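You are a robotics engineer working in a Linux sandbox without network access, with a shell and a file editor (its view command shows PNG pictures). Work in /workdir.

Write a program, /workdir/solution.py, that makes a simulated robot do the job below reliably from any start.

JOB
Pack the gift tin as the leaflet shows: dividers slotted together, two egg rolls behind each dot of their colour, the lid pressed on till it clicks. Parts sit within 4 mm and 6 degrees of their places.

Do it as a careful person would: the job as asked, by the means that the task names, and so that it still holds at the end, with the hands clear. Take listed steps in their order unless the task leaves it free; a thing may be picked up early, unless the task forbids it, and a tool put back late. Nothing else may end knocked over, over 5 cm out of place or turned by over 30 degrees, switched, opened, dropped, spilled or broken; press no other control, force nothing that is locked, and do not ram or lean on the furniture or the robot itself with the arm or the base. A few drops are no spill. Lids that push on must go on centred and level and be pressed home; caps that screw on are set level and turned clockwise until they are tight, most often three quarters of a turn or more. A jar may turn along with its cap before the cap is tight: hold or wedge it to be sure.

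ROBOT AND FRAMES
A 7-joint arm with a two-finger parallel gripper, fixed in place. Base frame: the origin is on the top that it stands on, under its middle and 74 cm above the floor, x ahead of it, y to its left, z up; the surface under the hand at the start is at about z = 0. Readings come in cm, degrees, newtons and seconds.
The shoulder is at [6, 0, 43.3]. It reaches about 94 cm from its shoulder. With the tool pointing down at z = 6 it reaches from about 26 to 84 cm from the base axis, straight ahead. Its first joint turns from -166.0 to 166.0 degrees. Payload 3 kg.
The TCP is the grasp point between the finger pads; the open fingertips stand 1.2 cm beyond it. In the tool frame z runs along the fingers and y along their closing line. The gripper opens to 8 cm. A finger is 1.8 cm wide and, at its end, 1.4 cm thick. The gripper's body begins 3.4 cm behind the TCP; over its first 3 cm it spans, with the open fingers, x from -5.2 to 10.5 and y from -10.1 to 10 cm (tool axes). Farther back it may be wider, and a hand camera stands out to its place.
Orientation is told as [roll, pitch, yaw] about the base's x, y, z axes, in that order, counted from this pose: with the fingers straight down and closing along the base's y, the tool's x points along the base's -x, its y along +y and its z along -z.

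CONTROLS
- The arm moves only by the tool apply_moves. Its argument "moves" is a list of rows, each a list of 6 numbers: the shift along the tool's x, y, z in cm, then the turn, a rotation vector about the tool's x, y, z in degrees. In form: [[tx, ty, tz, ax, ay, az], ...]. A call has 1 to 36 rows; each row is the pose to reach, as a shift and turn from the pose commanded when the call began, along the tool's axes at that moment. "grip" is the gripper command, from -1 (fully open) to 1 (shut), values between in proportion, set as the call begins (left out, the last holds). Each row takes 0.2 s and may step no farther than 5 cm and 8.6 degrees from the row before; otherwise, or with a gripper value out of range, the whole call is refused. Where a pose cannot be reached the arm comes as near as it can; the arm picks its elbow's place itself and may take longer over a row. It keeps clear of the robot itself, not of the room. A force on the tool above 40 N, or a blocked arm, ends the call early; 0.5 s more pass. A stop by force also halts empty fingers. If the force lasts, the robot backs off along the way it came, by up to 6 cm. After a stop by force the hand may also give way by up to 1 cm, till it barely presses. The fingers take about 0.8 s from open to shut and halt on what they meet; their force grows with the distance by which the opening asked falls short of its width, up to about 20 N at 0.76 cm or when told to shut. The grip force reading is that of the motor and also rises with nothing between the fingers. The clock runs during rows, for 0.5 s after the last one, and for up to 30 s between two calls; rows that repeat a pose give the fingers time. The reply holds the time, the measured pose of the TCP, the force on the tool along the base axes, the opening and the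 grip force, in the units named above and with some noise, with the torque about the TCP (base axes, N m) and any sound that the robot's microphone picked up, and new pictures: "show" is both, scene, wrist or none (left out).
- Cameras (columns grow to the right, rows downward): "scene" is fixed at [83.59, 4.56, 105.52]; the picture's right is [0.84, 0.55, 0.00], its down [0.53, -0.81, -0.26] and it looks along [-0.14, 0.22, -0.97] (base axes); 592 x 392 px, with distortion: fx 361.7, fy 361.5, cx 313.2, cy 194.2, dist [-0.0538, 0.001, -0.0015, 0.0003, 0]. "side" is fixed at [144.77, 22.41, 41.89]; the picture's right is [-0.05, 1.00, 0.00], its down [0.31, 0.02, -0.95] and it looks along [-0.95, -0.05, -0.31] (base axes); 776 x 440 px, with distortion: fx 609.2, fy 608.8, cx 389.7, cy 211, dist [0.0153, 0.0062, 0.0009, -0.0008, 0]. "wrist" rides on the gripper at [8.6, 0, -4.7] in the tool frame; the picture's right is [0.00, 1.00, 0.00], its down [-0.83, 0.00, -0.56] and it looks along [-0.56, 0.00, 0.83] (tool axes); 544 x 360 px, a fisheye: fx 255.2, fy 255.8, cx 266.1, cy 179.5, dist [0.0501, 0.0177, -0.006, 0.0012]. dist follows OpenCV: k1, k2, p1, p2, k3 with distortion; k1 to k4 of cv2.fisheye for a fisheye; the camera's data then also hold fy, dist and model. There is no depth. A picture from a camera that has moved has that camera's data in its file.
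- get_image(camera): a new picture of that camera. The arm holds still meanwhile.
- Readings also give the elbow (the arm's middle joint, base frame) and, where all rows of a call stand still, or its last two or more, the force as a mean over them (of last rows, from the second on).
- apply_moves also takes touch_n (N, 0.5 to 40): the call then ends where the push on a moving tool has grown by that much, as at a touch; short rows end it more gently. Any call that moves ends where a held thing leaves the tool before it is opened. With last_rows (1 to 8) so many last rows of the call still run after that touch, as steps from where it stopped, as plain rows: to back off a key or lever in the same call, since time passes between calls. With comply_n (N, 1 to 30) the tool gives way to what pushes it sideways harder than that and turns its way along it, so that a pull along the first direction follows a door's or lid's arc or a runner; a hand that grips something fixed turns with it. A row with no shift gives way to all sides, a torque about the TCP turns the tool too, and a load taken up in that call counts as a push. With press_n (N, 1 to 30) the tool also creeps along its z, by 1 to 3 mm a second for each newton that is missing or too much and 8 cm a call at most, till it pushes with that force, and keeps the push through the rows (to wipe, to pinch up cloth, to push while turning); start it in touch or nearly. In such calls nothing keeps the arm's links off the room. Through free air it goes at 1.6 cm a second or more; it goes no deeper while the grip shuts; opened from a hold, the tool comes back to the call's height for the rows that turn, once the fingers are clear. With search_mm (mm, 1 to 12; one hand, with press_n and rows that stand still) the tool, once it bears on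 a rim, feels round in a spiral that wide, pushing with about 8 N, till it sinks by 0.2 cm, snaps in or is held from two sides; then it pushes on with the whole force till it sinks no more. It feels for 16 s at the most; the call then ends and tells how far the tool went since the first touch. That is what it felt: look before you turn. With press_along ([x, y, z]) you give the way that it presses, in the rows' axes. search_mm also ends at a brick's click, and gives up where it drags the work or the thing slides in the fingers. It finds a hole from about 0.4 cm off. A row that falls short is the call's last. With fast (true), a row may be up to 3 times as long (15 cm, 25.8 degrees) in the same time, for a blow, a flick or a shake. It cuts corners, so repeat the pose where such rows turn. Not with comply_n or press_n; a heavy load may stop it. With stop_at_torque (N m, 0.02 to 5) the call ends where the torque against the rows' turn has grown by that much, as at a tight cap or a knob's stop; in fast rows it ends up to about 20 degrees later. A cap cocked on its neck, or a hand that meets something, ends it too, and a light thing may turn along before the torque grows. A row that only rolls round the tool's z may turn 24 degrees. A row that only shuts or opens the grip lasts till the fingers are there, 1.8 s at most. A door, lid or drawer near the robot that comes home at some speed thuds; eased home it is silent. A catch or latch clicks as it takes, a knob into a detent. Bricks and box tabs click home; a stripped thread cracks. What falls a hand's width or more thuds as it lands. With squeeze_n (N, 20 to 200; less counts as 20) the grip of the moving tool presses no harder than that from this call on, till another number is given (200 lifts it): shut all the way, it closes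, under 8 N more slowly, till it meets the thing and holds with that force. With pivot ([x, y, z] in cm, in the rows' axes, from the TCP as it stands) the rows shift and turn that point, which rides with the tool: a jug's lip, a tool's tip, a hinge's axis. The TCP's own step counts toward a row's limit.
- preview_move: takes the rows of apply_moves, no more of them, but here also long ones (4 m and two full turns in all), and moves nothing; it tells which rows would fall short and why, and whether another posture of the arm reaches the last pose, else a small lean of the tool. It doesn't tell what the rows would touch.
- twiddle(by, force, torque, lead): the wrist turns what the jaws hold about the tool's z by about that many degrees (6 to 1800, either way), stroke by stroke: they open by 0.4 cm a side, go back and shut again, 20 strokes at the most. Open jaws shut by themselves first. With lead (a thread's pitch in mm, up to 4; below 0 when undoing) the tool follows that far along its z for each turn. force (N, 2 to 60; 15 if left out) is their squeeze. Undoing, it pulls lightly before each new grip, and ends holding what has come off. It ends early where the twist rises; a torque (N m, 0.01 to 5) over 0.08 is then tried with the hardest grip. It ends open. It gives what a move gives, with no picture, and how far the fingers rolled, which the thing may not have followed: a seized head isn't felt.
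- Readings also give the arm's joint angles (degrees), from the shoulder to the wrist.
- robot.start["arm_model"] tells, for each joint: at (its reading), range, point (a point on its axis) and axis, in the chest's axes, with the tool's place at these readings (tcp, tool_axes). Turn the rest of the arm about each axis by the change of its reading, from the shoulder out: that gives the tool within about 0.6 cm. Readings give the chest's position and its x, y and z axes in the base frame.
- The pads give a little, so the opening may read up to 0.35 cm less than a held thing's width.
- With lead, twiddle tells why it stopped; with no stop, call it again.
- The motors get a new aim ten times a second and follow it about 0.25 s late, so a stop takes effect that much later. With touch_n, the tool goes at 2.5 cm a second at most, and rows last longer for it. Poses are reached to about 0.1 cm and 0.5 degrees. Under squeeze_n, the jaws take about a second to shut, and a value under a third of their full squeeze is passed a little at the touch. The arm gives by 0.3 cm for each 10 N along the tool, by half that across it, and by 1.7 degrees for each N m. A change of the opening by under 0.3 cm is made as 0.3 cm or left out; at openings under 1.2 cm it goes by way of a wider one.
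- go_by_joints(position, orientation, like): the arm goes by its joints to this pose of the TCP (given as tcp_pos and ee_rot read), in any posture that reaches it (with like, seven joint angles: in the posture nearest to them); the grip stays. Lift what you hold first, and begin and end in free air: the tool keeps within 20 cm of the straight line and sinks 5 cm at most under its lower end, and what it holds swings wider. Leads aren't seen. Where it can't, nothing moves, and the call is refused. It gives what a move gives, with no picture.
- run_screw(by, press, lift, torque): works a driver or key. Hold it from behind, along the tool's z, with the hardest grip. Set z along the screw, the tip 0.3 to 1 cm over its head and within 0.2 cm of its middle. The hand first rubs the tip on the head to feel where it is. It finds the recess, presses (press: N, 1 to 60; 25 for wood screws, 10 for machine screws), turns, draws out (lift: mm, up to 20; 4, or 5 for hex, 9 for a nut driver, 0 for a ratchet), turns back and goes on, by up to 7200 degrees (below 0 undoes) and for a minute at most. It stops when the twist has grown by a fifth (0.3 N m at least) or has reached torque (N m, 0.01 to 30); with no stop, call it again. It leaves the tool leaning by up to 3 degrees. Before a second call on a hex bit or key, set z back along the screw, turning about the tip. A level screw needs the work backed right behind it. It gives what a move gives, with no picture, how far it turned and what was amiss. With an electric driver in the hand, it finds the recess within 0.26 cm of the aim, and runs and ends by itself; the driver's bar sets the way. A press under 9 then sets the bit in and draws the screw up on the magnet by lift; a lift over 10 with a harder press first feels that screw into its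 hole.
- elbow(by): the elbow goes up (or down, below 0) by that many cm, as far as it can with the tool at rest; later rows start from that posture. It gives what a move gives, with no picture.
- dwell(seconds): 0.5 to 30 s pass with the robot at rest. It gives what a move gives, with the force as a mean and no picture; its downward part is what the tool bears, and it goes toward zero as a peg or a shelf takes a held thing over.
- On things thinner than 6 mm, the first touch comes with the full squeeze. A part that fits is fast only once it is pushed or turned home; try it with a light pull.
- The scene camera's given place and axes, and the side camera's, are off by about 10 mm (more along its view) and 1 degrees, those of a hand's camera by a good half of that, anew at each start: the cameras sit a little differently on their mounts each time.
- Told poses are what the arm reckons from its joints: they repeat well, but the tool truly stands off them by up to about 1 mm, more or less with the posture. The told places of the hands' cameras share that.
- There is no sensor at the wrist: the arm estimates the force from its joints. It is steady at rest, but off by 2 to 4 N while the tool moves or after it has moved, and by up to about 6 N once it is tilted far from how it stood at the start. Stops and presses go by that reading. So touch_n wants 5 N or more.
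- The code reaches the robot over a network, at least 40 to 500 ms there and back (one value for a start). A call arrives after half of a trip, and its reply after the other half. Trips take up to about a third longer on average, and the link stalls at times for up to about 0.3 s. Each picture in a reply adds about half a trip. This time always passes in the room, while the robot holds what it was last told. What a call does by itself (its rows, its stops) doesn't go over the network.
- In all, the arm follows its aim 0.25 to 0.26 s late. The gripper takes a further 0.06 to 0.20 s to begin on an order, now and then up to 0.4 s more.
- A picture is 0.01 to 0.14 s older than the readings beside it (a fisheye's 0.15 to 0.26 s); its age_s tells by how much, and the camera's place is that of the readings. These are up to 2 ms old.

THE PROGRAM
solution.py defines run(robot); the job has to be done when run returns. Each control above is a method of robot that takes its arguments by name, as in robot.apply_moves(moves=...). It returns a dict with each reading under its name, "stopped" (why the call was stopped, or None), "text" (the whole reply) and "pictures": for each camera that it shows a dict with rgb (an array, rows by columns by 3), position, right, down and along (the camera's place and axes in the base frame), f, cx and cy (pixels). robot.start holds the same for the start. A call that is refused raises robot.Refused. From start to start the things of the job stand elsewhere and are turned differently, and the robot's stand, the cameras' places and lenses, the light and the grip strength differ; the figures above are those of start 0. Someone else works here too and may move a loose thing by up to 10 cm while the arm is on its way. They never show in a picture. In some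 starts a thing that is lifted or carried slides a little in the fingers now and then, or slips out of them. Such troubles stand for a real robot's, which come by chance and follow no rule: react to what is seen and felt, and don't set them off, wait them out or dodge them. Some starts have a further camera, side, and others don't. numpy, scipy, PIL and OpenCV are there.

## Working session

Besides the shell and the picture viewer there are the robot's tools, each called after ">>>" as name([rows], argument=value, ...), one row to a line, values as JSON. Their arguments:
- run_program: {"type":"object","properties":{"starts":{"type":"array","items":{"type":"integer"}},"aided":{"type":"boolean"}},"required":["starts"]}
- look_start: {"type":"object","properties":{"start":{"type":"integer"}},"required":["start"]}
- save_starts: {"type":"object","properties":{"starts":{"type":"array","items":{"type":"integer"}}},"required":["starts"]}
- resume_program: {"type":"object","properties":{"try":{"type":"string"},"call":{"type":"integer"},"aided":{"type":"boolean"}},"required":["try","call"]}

Start 0 reads:
clock: 0.0
tcp_pos: [54.18, -3.88, 35.23]
ee_rot: [0.0, 0.0, 0.0]
force: [0.0, 0.0, 0.0]
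torque: [0.0, 0.0, 0.0]
grip_width: 8.0
gripper_force: 0.1
joint angles: [21.0, -5.5, -25.5, 137.0, -3.2, 48.1, -2.3]
elbow: [11.41, -1.79, 75.5]
chest position: [-0.0, -0.01, 43.31]
chest axes: [[1.0, 0.0, 0.0], [0.0, 1.0, 0.0], [0.0, 0.0, 1.0]]
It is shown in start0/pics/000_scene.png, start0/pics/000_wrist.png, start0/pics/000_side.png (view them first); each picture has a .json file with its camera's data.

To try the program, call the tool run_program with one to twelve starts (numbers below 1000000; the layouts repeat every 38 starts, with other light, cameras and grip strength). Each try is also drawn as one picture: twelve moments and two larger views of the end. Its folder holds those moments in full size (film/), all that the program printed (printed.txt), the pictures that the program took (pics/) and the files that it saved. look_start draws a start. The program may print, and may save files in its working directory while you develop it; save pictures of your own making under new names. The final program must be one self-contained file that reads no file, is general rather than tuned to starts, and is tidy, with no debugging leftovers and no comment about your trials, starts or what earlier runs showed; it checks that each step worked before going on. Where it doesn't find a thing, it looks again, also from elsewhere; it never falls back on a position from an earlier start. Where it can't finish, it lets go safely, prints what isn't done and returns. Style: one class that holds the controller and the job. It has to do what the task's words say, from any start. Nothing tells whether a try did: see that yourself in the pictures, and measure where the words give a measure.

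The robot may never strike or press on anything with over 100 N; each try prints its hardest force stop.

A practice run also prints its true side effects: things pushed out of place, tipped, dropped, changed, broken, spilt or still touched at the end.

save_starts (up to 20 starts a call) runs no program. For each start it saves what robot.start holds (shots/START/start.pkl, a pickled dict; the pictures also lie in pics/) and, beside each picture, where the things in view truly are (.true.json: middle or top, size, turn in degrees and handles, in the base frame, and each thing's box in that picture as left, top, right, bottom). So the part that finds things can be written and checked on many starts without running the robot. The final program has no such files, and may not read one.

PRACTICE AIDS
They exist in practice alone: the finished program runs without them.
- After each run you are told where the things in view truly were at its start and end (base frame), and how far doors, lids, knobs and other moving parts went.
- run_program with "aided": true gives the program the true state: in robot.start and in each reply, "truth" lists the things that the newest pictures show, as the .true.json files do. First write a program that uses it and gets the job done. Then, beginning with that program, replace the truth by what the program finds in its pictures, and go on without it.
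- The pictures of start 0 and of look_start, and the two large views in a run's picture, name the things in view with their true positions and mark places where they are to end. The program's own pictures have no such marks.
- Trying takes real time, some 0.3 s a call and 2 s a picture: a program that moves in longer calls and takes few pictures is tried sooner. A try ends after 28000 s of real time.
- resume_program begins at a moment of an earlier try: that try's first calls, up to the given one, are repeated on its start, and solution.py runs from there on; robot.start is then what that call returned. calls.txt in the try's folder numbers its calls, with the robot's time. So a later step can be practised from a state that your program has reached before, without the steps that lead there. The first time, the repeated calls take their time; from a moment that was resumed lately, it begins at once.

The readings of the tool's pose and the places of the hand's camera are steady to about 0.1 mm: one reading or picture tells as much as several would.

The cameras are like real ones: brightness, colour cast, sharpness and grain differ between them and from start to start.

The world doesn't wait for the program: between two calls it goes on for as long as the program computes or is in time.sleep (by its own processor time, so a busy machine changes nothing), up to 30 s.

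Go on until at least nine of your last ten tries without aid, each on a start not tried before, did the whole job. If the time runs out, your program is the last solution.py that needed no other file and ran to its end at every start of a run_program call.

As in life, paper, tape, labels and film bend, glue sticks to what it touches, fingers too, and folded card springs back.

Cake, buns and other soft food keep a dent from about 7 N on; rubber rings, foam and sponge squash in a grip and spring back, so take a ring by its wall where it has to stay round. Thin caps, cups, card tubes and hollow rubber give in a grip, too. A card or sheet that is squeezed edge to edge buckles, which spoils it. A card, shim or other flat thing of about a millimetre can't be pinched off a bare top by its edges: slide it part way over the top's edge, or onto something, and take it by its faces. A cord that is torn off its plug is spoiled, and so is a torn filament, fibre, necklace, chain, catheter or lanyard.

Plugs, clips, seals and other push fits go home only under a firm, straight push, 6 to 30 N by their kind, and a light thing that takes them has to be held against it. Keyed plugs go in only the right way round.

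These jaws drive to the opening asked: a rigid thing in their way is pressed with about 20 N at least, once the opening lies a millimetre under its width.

```bash
cd /workdir; ls -laR . | head -50; cat start0/pics/*.json; nproc; free -g; python3 -c "import cv2, numpy, scipy; print(cv2.__version__, numpy.__version__, scipy.__version__)"
```

```text
.:
total 16
drwxr-xr-x  4 agent agent 4096 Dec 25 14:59 .
drwxr-xr-x 22 root  root  4096 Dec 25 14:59 ..
drwxr-xr-x  2 agent agent 4096 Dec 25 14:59 pics
drwxr-xr-x  3 agent agent 4096 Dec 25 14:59 start0

./pics:
total 8
drwxr-xr-x 2 agent agent 4096 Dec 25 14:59 .
drwxr-xr-x 4 agent agent 4096 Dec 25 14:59 ..

./start0:
total 12
drwxr-xr-x 3 agent agent 4096 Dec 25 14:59 .
drwxr-xr-x 4 agent agent 4096 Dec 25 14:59 ..
drwxr-xr-x 2 agent agent 4096 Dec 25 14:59 pics

./start0/pics:
total 1080
drwxr-xr-x 2 agent agent   4096 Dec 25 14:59 .
drwxr-xr-x 3 agent agent   4096 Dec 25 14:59 ..
-rw-r--r-- 1 agent agent    271 Jan  1  1970 000_scene.json
-rw-r--r-- 1 agent agent 338584 Jan  1  1970 000_scene.png
-rw-r--r-- 1 agent agent    273 Jan  1  1970 000_side.json
-rw-r--r-- 1 agent agent 463166 Jan  1  1970 000_side.png
-rw-r--r-- 1 agent agent    267 Jan  1  1970 000_wrist.json
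-rw-r--r-- 1 agent agent 277724 Jan  1  1970 000_wrist.png
{"position": [83.59, 4.56, 105.52], "right": [0.8364, 0.5481, 0.0], "down": [0.5294, -0.8079, -0.2591], "along": [-0.142, 0.2167, -0.9658], "f": 361.7, "cx": 313.2, "cy": 194.2, "fy": 361.5, "dist": [-0.0538, 0.001, -0.0015, 0.0003, 0], "model": "radial", "age_s": 0.095}{"position": [144.77, 22.41, 41.89], "right": [-0.0521, 0.9986, 0.0], "down": [0.3065, 0.016, -0.9517], "along": [-0.9504, -0.0496, -0.3069], "f": 609.2, "cx": 389.7, "cy": 211.0, "fy": 608.8, "dist": [0.0153, 0.0062, 0.0009, -0.0008, 0], "model": "radial", "age_s": 0.106}{"position": [45.6, -3.79, 39.96], "right": [-0.0009, 1.0, 0.0023], "down": [0.8276, -0.0005, 0.5613], "along": [0.5613, 0.0025, -0.8276], "f": 255.2, "cx": 266.1, "cy": 179.5, "fy": 255.8, "dist": [0.0501, 0.0177, -0.006, 0.0012], "model": "fisheye", "age_s": 0.208}2
               total        used        free      shared  buff/cache   available
Mem:               3           0           3           0           0           3
Swap:              0           0           0
4.12.0 2.3.5 1.16.1
```

View /workdir/start0/pics/000_scene.png

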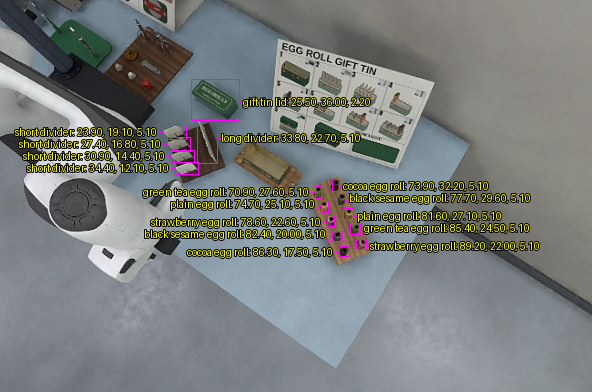

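View /workdir/start0/pics/000_wrist.png

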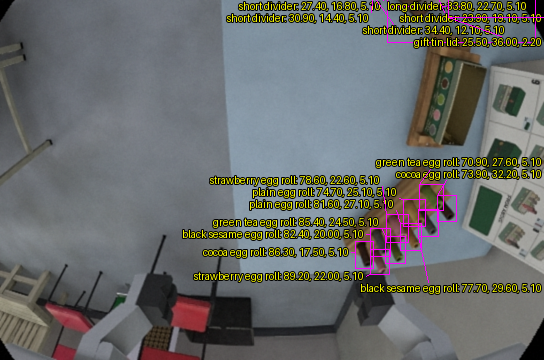

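View /workdir/start0/pics/000_side.png

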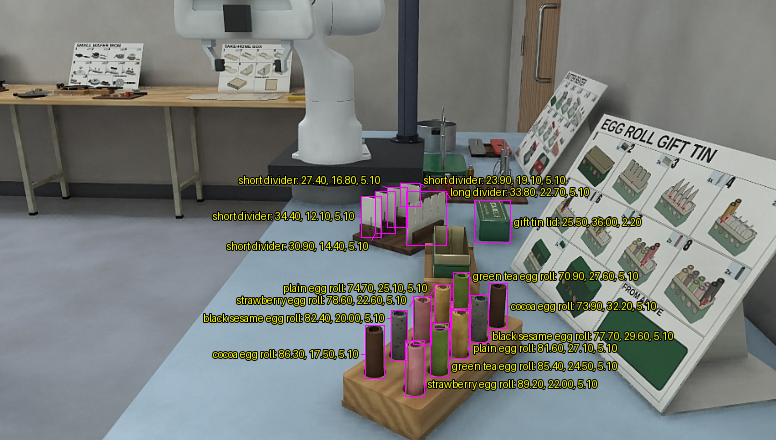

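>>> save_starts(starts=[0,1,2,3,4,5,6,7,8,9,10,11,12,13,14,15,16,17,18,19])

```text
shots/0: start.pkl, pics/000_scene.true.json, pics/000_wrist.true.json, pics/000_side.true.json
shots/1: start.pkl, pics/000_scene.true.json, pics/000_wrist.true.json, pics/000_side.true.json
shots/2: start.pkl, pics/000_scene.true.json, pics/000_wrist.true.json, pics/000_side.true.json
shots/3: start.pkl, pics/000_scene.true.json, pics/000_wrist.true.json, pics/000_side.true.json
shots/4: start.pkl, pics/000_scene.true.json, pics/000_wrist.true.json, pics/000_side.true.json
shots/5: start.pkl, pics/000_scene.true.json, pics/000_wrist.true.json, pics/000_side.true.json
shots/6: start.pkl, pics/000_scene.true.json, pics/000_wrist.true.json, pics/000_side.true.json
shots/7: start.pkl, pics/000_scene.true.json, pics/000_wrist.true.json, pics/000_side.true.json
shots/8: start.pkl, pics/000_scene.true.json, pics/000_wrist.true.json, pics/000_side.true.json
shots/9: start.pkl, pics/000_scene.true.json, pics/000_wrist.true.json, pics/000_side.true.json
shots/10: start.pkl, pics/000_scene.true.json, pics/000_wrist.true.json, pics/000_side.true.json
shots/11: start.pkl, pics/000_scene.true.json, pics/000_wrist.true.json, pics/000_side.true.json
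shots/12: start.pkl, pics/000_scene.true.json, pics/000_wrist.true.json, pics/000_side.true.json
shots/13: start.pkl, pics/000_scene.true.json, pics/000_wrist.true.json, pics/000_side.true.json
shots/14: start.pkl, pics/000_scene.true.json, pics/000_wrist.true.json, pics/000_side.true.json
shots/15: start.pkl, pics/000_scene.true.json, pics/000_wrist.true.json, pics/000_side.true.json
shots/16: start.pkl, pics/000_scene.true.json, pics/000_wrist.true.json, pics/000_side.true.json
shots/17: start.pkl, pics/000_scene.true.json, pics/000_wrist.true.json, pics/000_side.true.json
shots/18: start.pkl, pics/000_scene.true.json, pics/000_wrist.true.json, pics/000_side.true.json
shots/19: start.pkl, pics/000_scene.true.json, pics/000_wrist.true.json, pics/000_side.true.json
```

>>> save_starts(starts=[20,21,22,23,24,25,26,27,28,29,30,31,32,33,34,35,36,37])

```text
shots/20: start.pkl, pics/000_scene.true.json, pics/000_wrist.true.json, pics/000_side.true.json
shots/21: start.pkl, pics/000_scene.true.json, pics/000_wrist.true.json, pics/000_side.true.json
shots/22: start.pkl, pics/000_scene.true.json, pics/000_wrist.true.json, pics/000_side.true.json
shots/23: start.pkl, pics/000_scene.true.json, pics/000_wrist.true.json, pics/000_side.true.json
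shots/24: start.pkl, pics/000_scene.true.json, pics/000_wrist.true.json, pics/000_side.true.json
shots/25: start.pkl, pics/000_scene.true.json, pics/000_wrist.true.json, pics/000_side.true.json
shots/26: start.pkl, pics/000_scene.true.json, pics/000_wrist.true.json, pics/000_side.true.json
shots/27: start.pkl, pics/000_scene.true.json, pics/000_wrist.true.json, pics/000_side.true.json
shots/28: start.pkl, pics/000_scene.true.json, pics/000_wrist.true.json, pics/000_side.true.json
shots/29: start.pkl, pics/000_scene.true.json, pics/000_wrist.true.json, pics/000_side.true.json
shots/30: start.pkl, pics/000_scene.true.json, pics/000_wrist.true.json, pics/000_side.true.json
shots/31: start.pkl, pics/000_scene.true.json, pics/000_wrist.true.json, pics/000_side.true.json
shots/32: start.pkl, pics/000_scene.true.json, pics/000_wrist.true.json, pics/000_side.true.json
shots/33: start.pkl, pics/000_scene.true.json, pics/000_wrist.true.json, pics/000_side.true.json
shots/34: start.pkl, pics/000_scene.true.json, pics/000_wrist.true.json, pics/000_side.true.json
shots/35: start.pkl, pics/000_scene.true.json, pics/000_wrist.true.json, pics/000_side.true.json
shots/36: start.pkl, pics/000_scene.true.json, pics/000_wrist.true.json, pics/000_side.true.json
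shots/37: start.pkl, pics/000_scene.true.json, pics/000_wrist.true.json, pics/000_side.true.json
```

```bash
cd /workdir; ls -R shots/0; cat shots/0/pics/000_scene.true.json; echo; python3 -c "
import pickle
d=pickle.load(open('shots/0/start.pkl','rb'))
for k,v in d.items():
    if k=='pictures':
        for c,p in v.items(): print(c,{a:(b if a!='rgb' else b.shape) for a,b in p.items()})
    else: print(k,repr(v))
"
```

```text
shots/0:
pics
start.pkl

shots/0/pics:
000_scene.json
000_scene.png
000_scene.true.json
000_side.json
000_side.png
000_side.true.json
000_wrist.json
000_wrist.png
000_wrist.true.json
{"time_s": 0.0, "things": [{"name": "long divider", "centre": [33.8, 22.7, 5.1], "size": [13.0, 0.2, 7.7], "yaw": -33.0, "tilt": 0, "foot_top_z": [1.2, 8.9], "box": [197, 119, 217, 163]}, {"name": "short divider", "centre": [23.9, 19.1, 5.1], "size": [4.9, 0.2, 7.7], "yaw": 57.0, "tilt": 0, "foot_top_z": [1.2, 8.9], "box": [163, 125, 186, 139]}, {"name": "short divider", "centre": [27.4, 16.8, 5.1], "size": [4.9, 0.2, 7.7], "yaw": 57.0, "tilt": 0, "foot_top_z": [1.2, 8.9], "box": [167, 137, 190, 151]}, {"name": "short divider", "centre": [30.9, 14.4, 5.1], "size": [4.9, 0.2, 7.7], "yaw": 57.0, "tilt": 0, "foot_top_z": [1.2, 8.9], "box": [171, 150, 194, 162]}, {"name": "short divider", "centre": [34.4, 12.1, 5.1], "size": [4.9, 0.2, 7.7], "yaw": 57.0, "tilt": 0, "foot_top_z": [1.2, 8.9], "box": [175, 162, 198, 174]}, {"name": "plain egg roll", "centre": [81.6, 27.1, 5.1], "size": [2.0, 2.0, 8.5], "yaw": -124.0, "tilt": 0, "foot_top_z": [0.8, 9.3], "box": [343, 208, 353, 219]}, {"name": "plain egg roll", "centre": [74.7, 25.1, 5.1], "size": [2.0, 2.0, 8.5], "yaw": -77.0, "tilt": 0, "foot_top_z": [0.8, 9.3], "box": [321, 201, 328, 212]}, {"name": "cocoa egg roll", "centre":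 [86.3, 17.5, 5.1], "size": [2.0, 2.0, 8.5], "yaw": -30.0, "tilt": 0, "foot_top_z": [0.8, 9.3], "box": [339, 246, 349, 256]}, {"name": "cocoa egg roll", "centre": [73.9, 32.2, 5.1], "size": [2.0, 2.0, 8.5], "yaw": 17.0, "tilt": 0, "foot_top_z": [0.8, 9.3], "box": [332, 179, 339, 191]}, {"name": "green tea egg roll", "centre": [70.9, 27.6, 5.1], "size": [2.0, 2.0, 8.5], "yaw": 64.0, "tilt": 0, "foot_top_z": [0.8, 9.3], "box": [315, 186, 321, 198]}, {"name": "green tea egg roll", "centre": [85.4, 24.5, 5.1], "size": [2.0, 2.0, 8.5], "yaw": 111.0, "tilt": 0, "foot_top_z": [0.8, 9.3], "box": [350, 223, 360, 234]}, {"name": "strawberry egg roll", "centre": [78.6, 22.6, 5.1], "size": [2.0, 2.0, 8.5], "yaw": 158.0, "tilt": 0, "foot_top_z": [0.8, 9.3], "box": [327, 215, 334, 226]}, {"name": "strawberry egg roll", "centre": [89.2, 22.0, 5.1], "size": [2.0, 2.0, 8.5], "yaw": -155.0, "tilt": 0, "foot_top_z": [0.8, 9.3], "box": [356, 239, 366, 249]}, {"name": "black sesame egg roll", "centre": [77.7, 29.6, 5.1], "size": [2.0, 2.0, 8.5], "yaw": -108.0, "tilt": 0, "foot_top_z": [0.8, 9.3], "box": [337, 193, 345, 205]}, {"name": "black sesame egg roll", "centre": [82.4, 20.0, 5.1], "size": [2.0, 2.0, 8.5], "yaw": -61.0, "tilt": 0, "foot_top_z": [0.8, 9.3], "box": [332, 231, 342, 241]}, {"name": "gift tin lid", "centre": [25.5, 36.0, 2.2], "size": [14.0, 5.9, 4.3], "yaw": 0.0, "tilt": 0, "foot_top_z": [0.0, 4.3], "box": [191, 79, 239, 120]}]}
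stopped None
text 'clock: 0.0\ntcp_pos: [54.18, -3.88, 35.23]\nee_rot: [0.0, 0.0, 0.0]\nforce: [0.0, 0.0, 0.0]\ntorque: [0.0, 0.0, 0.0]\ngrip_width: 8.0\ngripper_force: 0.1\njoint angles: [21.0, -5.5, -25.5, 137.0, -3.2, 48.1, -2.3]\nelbow: [11.41, -1.79, 75.5]\nchest position: [-0.0, -0.01, 43.31]\nchest axes: [[1.0, 0.0, 0.0], [0.0, 1.0, 0.0], [0.0, 0.0, 1.0]]'
clock 0.0
tcp_pos [54.18, -3.88, 35.23]
ee_rot [0.0, 0.0, 0.0]
force [0.0, 0.0, 0.0]
torque [0.0, 0.0, 0.0]
grip_width 8.0
gripper_force 0.1
joint angles [21.0, -5.5, -25.5, 137.0, -3.2, 48.1, -2.3]
elbow [11.41, -1.79, 75.5]
chest position [-0.0, -0.01, 43.31]
chest axes [[1.0, 0.0, 0.0], [0.0, 1.0, 0.0], [0.0, 0.0, 1.0]]
scene {'position': array([ 83.59,   4.56, 105.52]), 'right': array([0.8364, 0.5481, 0.    ]), 'down': array([ 0.5294, -0.8079, -0.2591]), 'along': array([-0.142 ,  0.2167, -0.9658]), 'f': 361.7, 'cx': 313.2, 'cy': 194.2, 'fy': 361.5, 'dist': array([-0.0538,  0.001 , -0.0015,  0.0003,  0.    ]), 'model': 'radial', 'age_s': 0.095, 'rgb': (392, 592, 3)}
wrist {'position': array([45.6 , -3.79, 39.96]), 'right': array([-9.0e-04,  1.0e+00,  2.3e-03]), 'down': array([ 8.276e-01, -5.000e-04,  5.613e-01]), 'along': array([ 0.5613,  0.0025, -0.8276]), 'f': 255.2, 'cx': 266.1, 'cy': 179.5, 'fy': 255.8, 'dist': array([ 0.0501,  0.0177, -0.006 ,  0.0012]), 'model': 'fisheye', 'age_s': 0.208, 'rgb': (360, 544, 3)}
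side {'position': array([144.77,  22.41,  41.89]), 'right': array([-0.0521,  0.9986,  0.    ]), 'down': array([ 0.3065,  0.016 , -0.9517]), 'along': array([-0.9504, -0.0496, -0.3069]), 'f': 609.2, 'cx': 389.7, 'cy': 211.0, 'fy': 608.8, 'dist': array([ 0.0153,  0.0062,  0.0009, -0.0008,  0.    ]), 'model': 'radial', 'age_s': 0.106, 'rgb': (440, 776, 3)}
arm_model {'at': [21.04, -5.53, -25.53, 136.98, -3.16, 48.07, -2.28], 'range': [[-164.0, 164.0], [-99.0, 99.0], [-164.0, 164.0], [6.0, 174.0], [-164.0, 164.0], [-33.0, 179.0], [-209.0, 119.0]], 'point': [[6.0, 0.0, 0.0], [6.0, 0.0, 0.0], [3.16, -1.09, 31.46], [11.35, -1.75, 32.17], [45.38, -3.55, 12.63], [45.38, -3.55, 12.63], [54.17, -3.89, 1.93]], 'axis': [[0.0, 0.0, 1.0], [-0.3591, 0.9333, 0.0], [-0.0899, -0.0346, 0.9954], [0.0764, 0.9962, 0.0415], [0.7432, -0.0292, -0.6684], [0.0397, 0.9992, 0.0005], [-0.0002, 0.0005, -1.0]], 'slides': [False, False, False, False, False, False, False], 'tcp': [54.17, -3.89, -8.07], 'tool_axes': [[-1.0, -0.0001, 0.0002], [-0.0001, 1.0, 0.0005], [-0.0002, 0.0005, -1.0]]}
```

```bash
cd /workdir; mkdir -p v; python3 -c "
from PIL import Image
for c in ['scene','wrist','side']:
    im=Image.open(f'shots/0/pics/000_{c}.png'); im.resize((im.width*2,im.height*2),Image.LANCZOS).save(f'v/s0_{c}.png')
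"
python3 - <<'E'
import json,pickle,numpy as np
for s in range(38):
    T={}
    for c in ['scene','side','wrist']:
        for t in json.load(open(f'/workdir/shots/{s}/pics/000_{c}.true.json'))['things']:
            T[(t['name'],tuple(t['centre']))]=t
    d=pickle.load(open(f'/workdir/shots/{s}/start.pkl','rb'))
    L=[t for t in T.values() if t['name']=='long divider']
    S=[t for t in T.values() if t['name']=='short divider']
    R=[t for t in T.values() if 'roll' in t['name']]
    D=[t for t in T.values() if 'lid' in t['name']]
    O=[t['name'] for t in T.values() if 'lid' not in t['name'] and 'roll' not in t['name'] and 'divider' not in t['name']]
    f=lambda t:f"{t['centre']} y{t['yaw']} {t['size']}"
    print(s,list(d['pictures']),d['tcp_pos'],d['ee_rot'],d['pictures']['scene']['position'])
    print('   L',[f(t) for t in L],'S',len(S),np.mean([t['centre'] for t in S],0).round(1),S[0]['yaw'],S[0]['size'],'R',len(R),np.mean([t['centre'] for t in R],0).round(1),R[0]['size'],'D',[f(t) for t in D],O)
E
```

```text
0 ['scene', 'wrist', 'side'] [54.18, -3.88, 35.23] [0.0, 0.0, 0.0] [ 83.59   4.56 105.52]
   L ['[33.8, 22.7, 5.1] y-33.0 [13.0, 0.2, 7.7]'] S 4 [29.2 15.6  5.1] 57.0 [4.9, 0.2, 7.7] R 10 [80.1 24.8  5.1] [2.0, 2.0, 8.5] D ['[25.5, 36.0, 2.2] y0.0 [14.0, 5.9, 4.3]'] []
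1 ['scene', 'wrist', 'side'] [48.09, -6.26, 34.88] [0.0, 0.0, -0.1] [ 48.09  -0.36 101.65]
   L ['[21.5, 26.0, 5.1] y22.0 [13.0, 0.2, 7.7]'] S 4 [24.6 18.1  5.1] 112.0 [4.9, 0.2, 7.7] R 10 [74.8 21.5  5.1] [2.0, 2.0, 8.5] D ['[27.5, 36.1, 2.2] y0.0 [14.0, 5.9, 4.3]'] []
2 ['scene', 'wrist', 'side'] [49.92, 25.37, 29.52] [0.0, 0.0, 0.0] [ 13.52  45.86 135.67]
   L ['[22.3, 25.7, 5.1] y9.0 [13.0, 0.2, 7.7]'] S 4 [23.6 17.2  5.1] 99.0 [4.9, 0.2, 7.7] R 10 [73.2 31.3  5.1] [2.0, 2.0, 8.5] D ['[21.0, 39.8, 2.2] y4.0 [14.0, 5.9, 4.3]'] []
3 ['scene', 'wrist', 'side'] [48.47, 1.78, 29.45] [0.0, 0.0, 0.0] [ 69.76   3.2  107.79]
   L ['[36.0, 21.6, 5.1] y-32.0 [13.0, 0.2, 7.7]'] S 4 [31.5 14.4  5.1] 58.0 [4.9, 0.2, 7.7] R 10 [79.3 25.8  5.1] [2.0, 2.0, 8.5] D ['[31.2, 41.5, 2.2] y8.0 [14.0, 5.9, 4.3]'] []
4 ['scene', 'wrist', 'side'] [38.28, 33.93, 33.67] [0.0, 0.0, 0.1] [ 38.64  41.15 103.02]
   L ['[64.4, 22.6, 5.1] y-143.0 [13.0, 0.2, 7.7]'] S 4 [59.3 29.4  5.1] -53.0 [4.9, 0.2, 7.7] R 10 [ 28.3 -17.8   5.1] [2.0, 2.0, 8.5] D ['[71.9, 16.1, 2.2] y-131.0 [14.0, 5.9, 4.3]'] []
5 ['scene', 'wrist', 'side'] [48.27, 4.53, 36.39] [0.0, 0.0, -0.1] [ 37.41  34.2  107.87]
   L ['[24.7, 18.9, 5.1] y25.0 [13.0, 0.2, 7.7]'] S 4 [28.3 11.2  5.1] 115.0 [4.9, 0.2, 7.7] R 10 [73.3 18.6  5.1] [2.0, 2.0, 8.5] D ['[22.4, 39.9, 2.2] y6.0 [14.0, 5.9, 4.3]'] []
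6 ['scene', 'wrist', 'side'] [32.65, 34.86, 32.34] [0.0, 0.0, 0.0] [ 52.71   2.74 103.22]
   L ['[30.6, 27.4, 5.1] y-2.0 [13.0, 0.2, 7.7]'] S 4 [30.4 18.9  5.1] 88.0 [4.9, 0.2, 7.7] R 10 [80.6 21.5  5.1] [2.0, 2.0, 8.5] D ['[41.2, 40.4, 2.2] y6.0 [14.0, 5.9, 4.3]'] []
7 ['scene', 'wrist', 'side'] [46.75, 12.7, 28.32] [0.0, 0.0, 0.1] [ 34.79  47.21 106.01]
   L ['[28.0, 33.2, 5.1] y5.0 [13.0, 0.2, 7.7]'] S 4 [28.8 24.7  5.1] 95.0 [4.9, 0.2, 7.7] R 10 [79.  16.8  5.1] [2.0, 2.0, 8.5] D ['[30.7, 48.3, 2.2] y20.0 [14.0, 5.9, 4.3]'] []
8 ['scene', 'wrist', 'side'] [47.01, 17.84, 36.91] [0.0, -0.1, -0.1] [ 77.09  -3.24 100.52]
   L ['[28.3, 15.8, 5.1] y-17.0 [13.0, 0.2, 7.7]'] S 4 [25.8  7.7  5.1] 73.0 [4.9, 0.2, 7.7] R 10 [77.5 19.8  5.1] [2.0, 2.0, 8.5] D ['[34.2, 36.0, 2.2] y20.0 [14.0, 5.9, 4.3]'] []
9 ['scene', 'wrist', 'side'] [49.71, 25.72, 31.27] [0.0, 0.0, 0.0] [ 44.36   7.71 147.62]
   L ['[29.3, 19.2, 5.1] y10.0 [13.0, 0.2, 7.7]'] S 4 [30.8 10.8  5.1] 100.0 [4.9, 0.2, 7.7] R 10 [78.  18.5  5.1] [2.0, 2.0, 8.5] D ['[25.2, 41.1, 2.2] y-26.0 [14.0, 5.9, 4.3]'] []
10 ['scene', 'wrist', 'side'] [48.08, -6.32, 34.08] [0.0, 0.0, 0.0] [ 56.74  42.77 142.46]
   L ['[27.4, 26.1, 5.1] y37.0 [13.0, 0.2, 7.7]'] S 4 [32.5 19.2  5.1] 127.0 [4.9, 0.2, 7.7] R 10 [77.4 29.   5.1] [2.0, 2.0, 8.5] D ['[31.1, 46.8, 2.2] y-7.0 [14.0, 5.9, 4.3]'] []
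11 ['scene', 'wrist', 'side'] [44.82, 32.37, 28.09] [0.0, 0.0, 0.0] [  1.79  35.3  104.58]
   L ['[29.9, 59.8, 5.1] y-116.0 [13.0, 0.2, 7.7]'] S 4 [22.3 63.6  5.1] -26.0 [4.9, 0.2, 7.7] R 10 [31.8  6.7  5.1] [2.0, 2.0, 8.5] D ['[41.1, 58.9, 2.2] y-87.0 [14.0, 5.9, 4.3]'] []
12 ['scene', 'wrist', 'side'] [37.06, 31.25, 35.65] [0.1, 0.0, 0.0] [ 77.68 -10.16  96.04]
   L ['[27.3, 19.5, 5.1] y-2.0 [13.0, 0.2, 7.7]'] S 4 [27.1 11.   5.1] 88.0 [4.9, 0.2, 7.7] R 10 [77.7 28.5  5.1] [2.0, 2.0, 8.5] D ['[36.6, 31.0, 2.2] y0.0 [14.0, 5.9, 4.3]'] []
13 ['scene', 'wrist', 'side'] [20.25, 48.4, 33.56] [-0.1, 0.0, 0.0] [ 19.72  67.55 140.56]
   L ['[27.2, 58.7, 5.1] y-112.0 [13.0, 0.2, 7.7]'] S 4 [19.3 61.9  5.1] -22.0 [4.9, 0.2, 7.7] R 10 [33.2 11.   5.1] [2.0, 2.0, 8.5] D ['[40.4, 64.2, 2.2] y-77.0 [14.0, 5.9, 4.3]'] []
14 ['scene', 'wrist', 'side'] [28.58, 31.78, 31.83] [0.0, 0.1, -0.1] [ 60.46  -6.41 105.78]
   L ['[28.4, 32.8, 5.1] y5.0 [13.0, 0.2, 7.7]'] S 4 [29.2 24.3  5.1] 95.0 [4.9, 0.2, 7.7] R 10 [77.6 15.   5.1] [2.0, 2.0, 8.5] D ['[28.8, 41.4, 2.2] y2.0 [14.0, 5.9, 4.3]'] []
15 ['scene', 'wrist', 'side'] [26.03, 39.46, 37.5] [0.0, 0.0, 0.0] [45.39 54.38 97.57]
   L ['[25.3, 60.8, 5.1] y-107.0 [13.0, 0.2, 7.7]'] S 4 [17.2 63.4  5.1] -17.0 [4.9, 0.2, 7.7] R 10 [32.5 12.2  5.1] [2.0, 2.0, 8.5] D ['[38.1, 54.5, 2.2] y-58.0 [14.0, 5.9, 4.3]'] []
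16 ['scene', 'wrist', 'side'] [3.59, 41.26, 33.2] [0.0, 0.0, 0.0] [ -2.89  40.26 108.48]
   L ['[26.0, 59.0, 5.1] y-87.0 [13.0, 0.2, 7.7]'] S 4 [17.5 58.6  5.1] 3.0 [4.9, 0.2, 7.7] R 10 [30.7  9.   5.1] [2.0, 2.0, 8.5] D ['[44.5, 62.2, 2.2] y-93.0 [14.0, 5.9, 4.3]'] []
17 ['scene', 'wrist', 'side'] [48.26, -5.07, 30.69] [0.0, 0.1, 0.1] [ 56.57   2.11 107.63]
   L ['[28.6, 27.0, 5.1] y7.0 [13.0, 0.2, 7.7]'] S 4 [29.6 18.6  5.1] 97.0 [4.9, 0.2, 7.7] R 10 [81.5 16.2  5.1] [2.0, 2.0, 8.5] D ['[33.1, 39.8, 2.2] y21.0 [14.0, 5.9, 4.3]'] []
18 ['scene', 'wrist', 'side'] [46.39, 3.96, 31.73] [0.0, 0.0, 0.0] [ 74.71  -9.03 102.44]
   L ['[41.5, 25.5, 5.1] y18.0 [13.0, 0.2, 7.7]'] S 4 [44.1 17.4  5.1] 108.0 [4.9, 0.2, 7.7] R 10 [79.6 13.9  5.1] [2.0, 2.0, 8.5] D ['[52.2, 39.7, 2.2] y-19.0 [14.0, 5.9, 4.3]'] []
19 ['scene', 'wrist', 'side'] [24.15, 33.97, 33.19] [0.0, 0.0, 0.0] [ 31.8   40.25 106.37]
   L ['[21.8, 50.5, 5.1] y-92.0 [13.0, 0.2, 7.7]'] S 4 [13.3 50.8  5.1] -2.0 [4.9, 0.2, 7.7] R 10 [36.5 -2.3  5.1] [2.0, 2.0, 8.5] D ['[33.9, 52.0, 2.2] y-64.0 [14.0, 5.9, 4.3]'] []
20 ['scene', 'wrist', 'side'] [22.92, 47.67, 33.46] [0.0, 0.0, 0.0] [48.87 48.35 97.9 ]
   L ['[22.9, 60.8, 5.1] y-56.0 [13.0, 0.2, 7.7]'] S 4 [15.8 56.   5.1] 34.0 [4.9, 0.2, 7.7] R 10 [38.2  9.   5.1] [2.0, 2.0, 8.5] D ['[37.8, 52.2, 2.2] y-64.0 [14.0, 5.9, 4.3]'] []
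21 ['scene', 'wrist', 'side'] [33.43, 35.18, 28.99] [0.0, 0.0, -0.1] [ 58.83   0.13 106.71]
   L ['[27.1, 16.3, 5.1] y9.0 [13.0, 0.2, 7.7]'] S 4 [28.4  7.9  5.1] 99.0 [4.9, 0.2, 7.7] R 10 [77.6 12.4  5.1] [2.0, 2.0, 8.5] D ['[24.2, 28.2, 2.2] y14.0 [14.0, 5.9, 4.3]'] []
22 ['scene', 'wrist', 'side'] [21.0, 48.86, 29.07] [-0.1, -0.1, 0.2] [ 21.87  47.81 140.01]
   L ['[14.3, 59.0, 5.1] y-84.0 [13.0, 0.2, 7.7]'] S 4 [ 5.8 58.   5.1] 6.0 [4.9, 0.2, 7.7] R 10 [29.8 24.4  5.1] [2.0, 2.0, 8.5] D ['[30.4, 62.2, 2.2] y-122.0 [14.0, 5.9, 4.3]'] []
23 ['scene', 'wrist', 'side'] [30.34, 38.45, 30.63] [0.0, 0.0, 0.0] [ 62.58 -16.86 136.9 ]
   L ['[29.4, 18.0, 5.1] y-35.0 [13.0, 0.2, 7.7]'] S 4 [24.6 11.   5.1] 55.0 [4.9, 0.2, 7.7] R 10 [73.8 27.5  5.1] [2.0, 2.0, 8.5] D ['[26.4, 33.6, 2.2] y3.0 [14.0, 5.9, 4.3]'] []
24 ['scene', 'wrist', 'side'] [50.53, 9.73, 28.69] [0.0, 0.0, 0.0] [ 40.39  31.67 103.6 ]
   L ['[24.2, 19.9, 5.1] y6.0 [13.0, 0.2, 7.7]'] S 4 [25.1 11.5  5.1] 96.0 [4.9, 0.2, 7.7] R 10 [73.2 20.1  5.1] [2.0, 2.0, 8.5] D ['[26.4, 32.3, 2.2] y-18.0 [14.0, 5.9, 4.3]'] []
25 ['scene', 'wrist', 'side'] [52.27, -2.15, 35.61] [0.0, 0.0, 0.0] [ 54.44 -30.43 136.1 ]
   L ['[24.7, 25.7, 5.1] y5.0 [13.0, 0.2, 7.7]'] S 4 [25.5 17.2  5.1] 95.0 [4.9, 0.2, 7.7] R 10 [76.4 16.9  5.1] [2.0, 2.0, 8.5] D ['[25.0, 43.2, 2.2] y5.0 [14.0, 5.9, 4.3]'] []
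26 ['scene', 'wrist', 'side'] [17.88, 35.11, 37.25] [0.0, 0.0, 0.0] [ 42.6    3.69 105.97]
   L ['[26.5, 30.8, 5.1] y21.0 [13.0, 0.2, 7.7]'] S 4 [29.4 22.8  5.1] 111.0 [4.9, 0.2, 7.7] R 10 [76.1 16.1  5.1] [2.0, 2.0, 8.5] D ['[28.3, 40.6, 2.2] y-2.0 [14.0, 5.9, 4.3]'] []
27 ['scene', 'wrist', 'side'] [43.53, -6.53, 35.57] [0.0, 0.0, 0.0] [  4.12 -28.97 100.96]
   L ['[44.3, 11.3, 5.1] y-132.0 [13.0, 0.2, 7.7]'] S 4 [37.9 17.   5.1] -42.0 [4.9, 0.2, 7.7] R 10 [ 17.  -33.6   5.1] [2.0, 2.0, 8.5] D ['[51.0, 4.0, 2.2] y-112.0 [14.0, 5.9, 4.3]'] []
28 ['scene', 'wrist', 'side'] [32.97, 44.93, 30.5] [0.0, 0.0, 0.0] [ 50.16 -12.96 103.72]
   L ['[21.8, 28.8, 5.1] y12.0 [13.0, 0.2, 7.7]'] S 4 [23.6 20.4  5.1] 102.0 [4.9, 0.2, 7.7] R 10 [72.5 31.3  5.1] [2.0, 2.0, 8.5] D ['[19.9, 43.6, 2.2] y-15.0 [14.0, 5.9, 4.3]'] []
29 ['scene', 'wrist', 'side'] [30.14, -31.06, 34.02] [0.1, 0.1, 0.1] [ 45.52 -11.28 109.32]
   L ['[29.3, -4.6, 5.1] y-53.0 [13.0, 0.2, 7.7]'] S 4 [22.5 -9.6  5.1] 37.0 [4.9, 0.2, 7.7] R 10 [ 66.3 -44.6   5.1] [2.0, 2.0, 8.5] D ['[42.4, 6.9, 2.2] y-23.0 [14.0, 5.9, 4.3]'] []
30 ['scene', 'wrist', 'side'] [16.06, 38.25, 29.07] [-0.1, 0.0, 0.0] [ 35.55  -5.46 106.57]
   L ['[24.5, 17.3, 5.1] y-5.0 [13.0, 0.2, 7.7]'] S 4 [23.7  8.8  5.1] 85.0 [4.9, 0.2, 7.7] R 10 [73.6 20.7  5.1] [2.0, 2.0, 8.5] D ['[20.3, 31.6, 2.2] y-33.0 [14.0, 5.9, 4.3]'] []
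31 ['scene', 'wrist', 'side'] [46.7, 12.98, 32.11] [-0.1, 0.0, -0.1] [ 46.66   0.22 147.8 ]
   L ['[27.8, 17.9, 5.1] y-30.0 [13.0, 0.2, 7.7]'] S 4 [23.6 10.5  5.1] 60.0 [4.9, 0.2, 7.7] R 10 [78.8 19.8  5.1] [2.0, 2.0, 8.5] D ['[22.3, 36.5, 2.2] y16.0 [14.0, 5.9, 4.3]'] []
32 ['scene', 'wrist', 'side'] [30.55, 43.99, 32.56] [0.0, 0.0, 0.0] [ 50.5    0.51 106.25]
   L ['[27.6, 29.1, 5.1] y7.0 [13.0, 0.2, 7.7]'] S 4 [28.7 20.6  5.1] 97.0 [4.9, 0.2, 7.7] R 10 [79.2 22.1  5.1] [2.0, 2.0, 8.5] D ['[30.2, 41.0, 2.2] y-17.0 [14.0, 5.9, 4.3]'] []
33 ['scene', 'wrist', 'side'] [51.14, -11.02, 26.64] [0.0, 0.1, 0.0] [61.21 -9.28 99.81]
   L ['[25.6, 27.6, 5.1] y18.0 [13.0, 0.2, 7.7]'] S 4 [28.2 19.5  5.1] 108.0 [4.9, 0.2, 7.7] R 10 [65.4 12.8  5.1] [2.0, 2.0, 8.5] D ['[24.6, 37.1, 2.2] y-4.0 [14.0, 5.9, 4.3]'] []
34 ['scene', 'wrist', 'side'] [42.92, 14.01, 31.28] [0.0, 0.0, 0.0] [ 10.   -32.93 102.06]
   L ['[35.8, 1.5, 5.1] y-52.0 [13.0, 0.2, 7.7]'] S 4 [29.1 -3.8  5.1] 38.0 [4.9, 0.2, 7.7] R 10 [ 55.3 -42.3   5.1] [2.0, 2.0, 8.5] D ['[39.9, 9.4, 2.2] y-39.0 [14.0, 5.9, 4.3]'] []
35 ['scene', 'wrist', 'side'] [2.93, 54.25, 26.85] [-0.1, 0.0, 0.0] [-1.58 53.07 97.41]
   L ['[25.5, 58.2, 5.1] y-96.0 [13.0, 0.2, 7.7]'] S 4 [17.  59.1  5.1] -6.0 [4.9, 0.2, 7.7] R 10 [29.   8.7  5.1] [2.0, 2.0, 8.5] D ['[38.4, 51.0, 2.2] y-102.0 [14.0, 5.9, 4.3]'] []
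36 ['scene', 'wrist', 'side'] [14.08, 46.44, 31.58] [0.0, 0.0, 0.0] [ 26.47  14.67 102.53]
   L ['[28.0, 62.7, 5.1] y-72.0 [13.0, 0.2, 7.7]'] S 4 [19.9 60.2  5.1] 18.0 [4.9, 0.2, 7.7] R 10 [34.   6.8  5.1] [2.0, 2.0, 8.5] D ['[42.5, 53.6, 2.2] y-87.0 [14.0, 5.9, 4.3]'] []
37 ['scene', 'wrist', 'side'] [42.21, 30.2, 28.46] [0.0, 0.0, 0.0] [ 38.49  -5.03 105.81]
   L ['[25.2, 28.8, 5.1] y3.0 [13.0, 0.2, 7.7]'] S 4 [25.6 20.3  5.1] 93.0 [4.9, 0.2, 7.7] R 10 [78.9 23.   5.1] [2.0, 2.0, 8.5] D ['[24.2, 37.9, 2.2] y0.0 [14.0, 5.9, 4.3]'] []
```

View /workdir/v/s0_side.png

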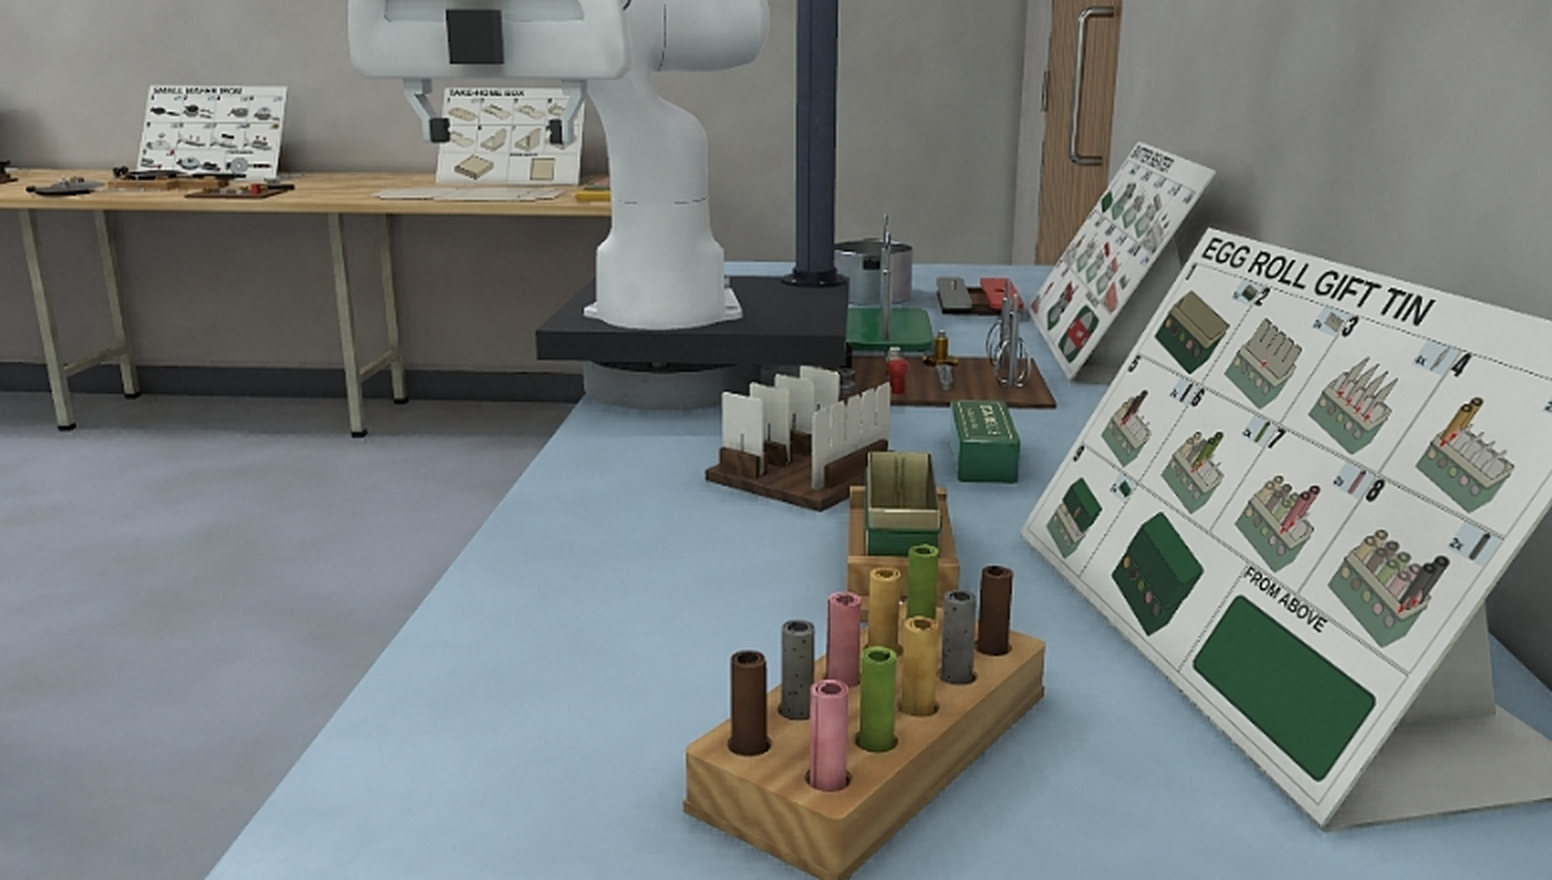

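View /workdir/v/s0_scene.png

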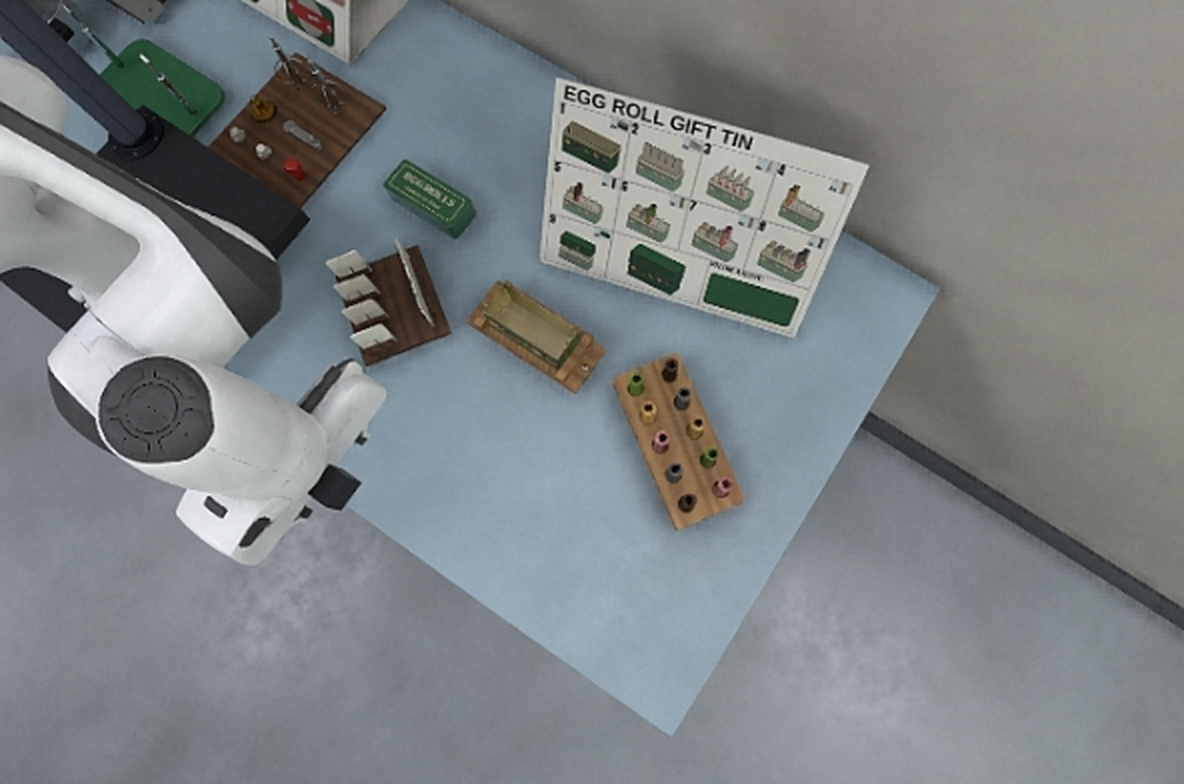

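View /workdir/v/s0_wrist.png

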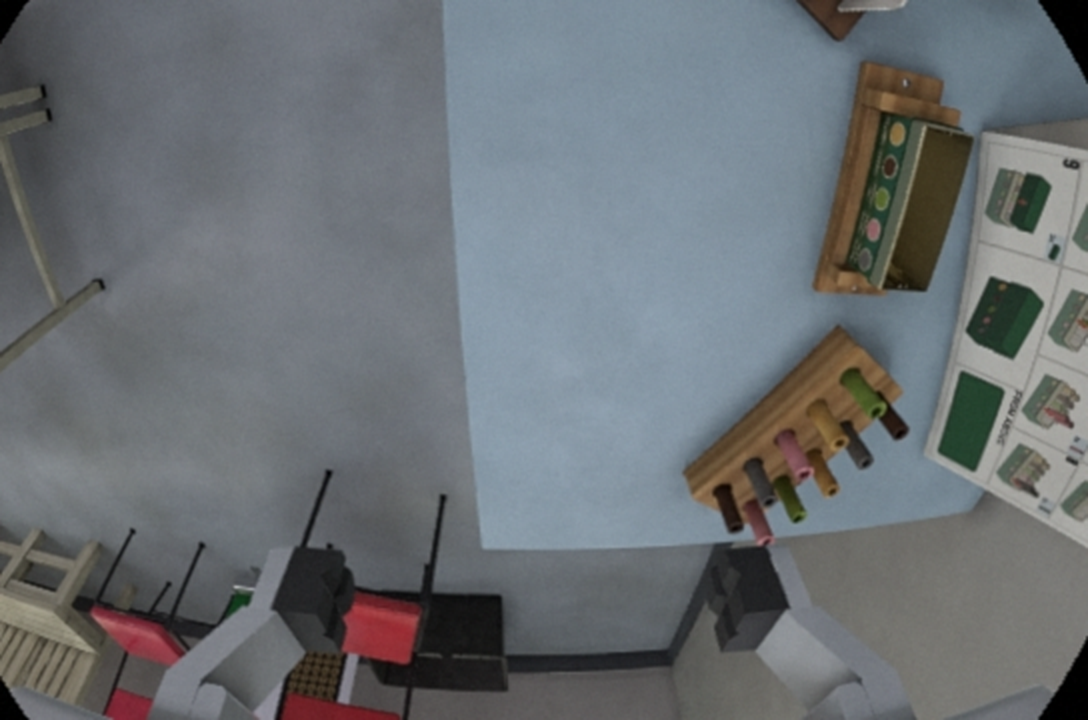

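```bash
cd /workdir; python3 -c "
from PIL import Image, ImageDraw
for k,rng in enumerate([range(1,13),range(13,25),range(25,38)]):
    rng=list(rng)[:12]
    W=Image.new('RGB',(592*3,392*4))
    for i,s in enumerate(rng):
        im=Image.open(f'shots/{s}/pics/000_scene.png').convert('RGB').resize((592,392)); ImageDraw.Draw(im).text((5,5),str(s),fill=(255,255,0))
        W.paste(im,((i%3)*592,(i//3)*392))
    W.save(f'v/m{k}.png')
"; for s in 0 1 2 3 4 5; do python3 -c "
from PIL import Image
print([Image.open('shots/$s/pics/000_%s.png'%c).size for c in ['scene','wrist','side']])"; cat shots/$s/pics/000_wrist.json; echo; done
```

```text
[(592, 392), (544, 360), (776, 440)]
{"position": [45.6, -3.79, 39.96], "right": [-0.0009, 1.0, 0.0023], "down": [0.8276, -0.0005, 0.5613], "along": [0.5613, 0.0025, -0.8276], "f": 255.2, "cx": 266.1, "cy": 179.5, "fy": 255.8, "dist": [0.0501, 0.0177, -0.006, 0.0012], "model": "fisheye", "age_s": 0.208}
[(592, 392), (544, 360), (776, 440)]
{"position": [39.6, -6.22, 39.64], "right": [0.0017, 1.0, 0.0004], "down": [0.8269, -0.0017, 0.5623], "along": [0.5623, -0.0006, -0.8269], "f": 255.2, "cx": 266.1, "cy": 179.5, "fy": 255.8, "dist": [0.0501, 0.0177, -0.006, 0.0012], "model": "fisheye", "age_s": 0.167}
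[(592, 392), (544, 360), (776, 440)]
{"position": [41.36, 25.44, 34.24], "right": [-0.0001, 1.0, -0.0005], "down": [0.8263, 0.0003, 0.5634], "along": [0.5634, -0.0003, -0.8263], "f": 255.2, "cx": 266.1, "cy": 179.5, "fy": 255.8, "dist": [0.0501, 0.0177, -0.006, 0.0012], "model": "fisheye", "age_s": 0.229}
[(592, 392), (544, 360), (776, 440)]
{"position": [39.84, 1.7, 34.2], "right": [-0.0018, 1.0, -0.001], "down": [0.8264, 0.0021, 0.5631], "along": [0.5631, 0.0002, -0.8264], "f": 255.2, "cx": 266.1, "cy": 179.5, "fy": 255.8, "dist": [0.0501, 0.0177, -0.006, 0.0012], "model": "fisheye", "age_s": 0.186}
[(592, 392), (544, 360), (776, 440)]
{"position": [29.75, 33.88, 38.42], "right": [-0.0006, 1.0, 0.0008], "down": [0.8272, 0.0001, 0.562], "along": [0.562, 0.001, -0.8272], "f": 255.2, "cx": 266.1, "cy": 179.5, "fy": 255.8, "dist": [0.0501, 0.0177, -0.006, 0.0012], "model": "fisheye", "age_s": 0.223}
[(592, 392), (544, 360), (776, 440)]
{"position": [39.67, 4.44, 41.11], "right": [-0.0005, 1.0, -0.0001], "down": [0.8269, 0.0005, 0.5623], "along": [0.5623, 0.0001, -0.8269], "f": 255.2, "cx": 266.1, "cy": 179.5, "fy": 255.8, "dist": [0.0501, 0.0177, -0.006, 0.0012], "model": "fisheye", "age_s": 0.181}
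```

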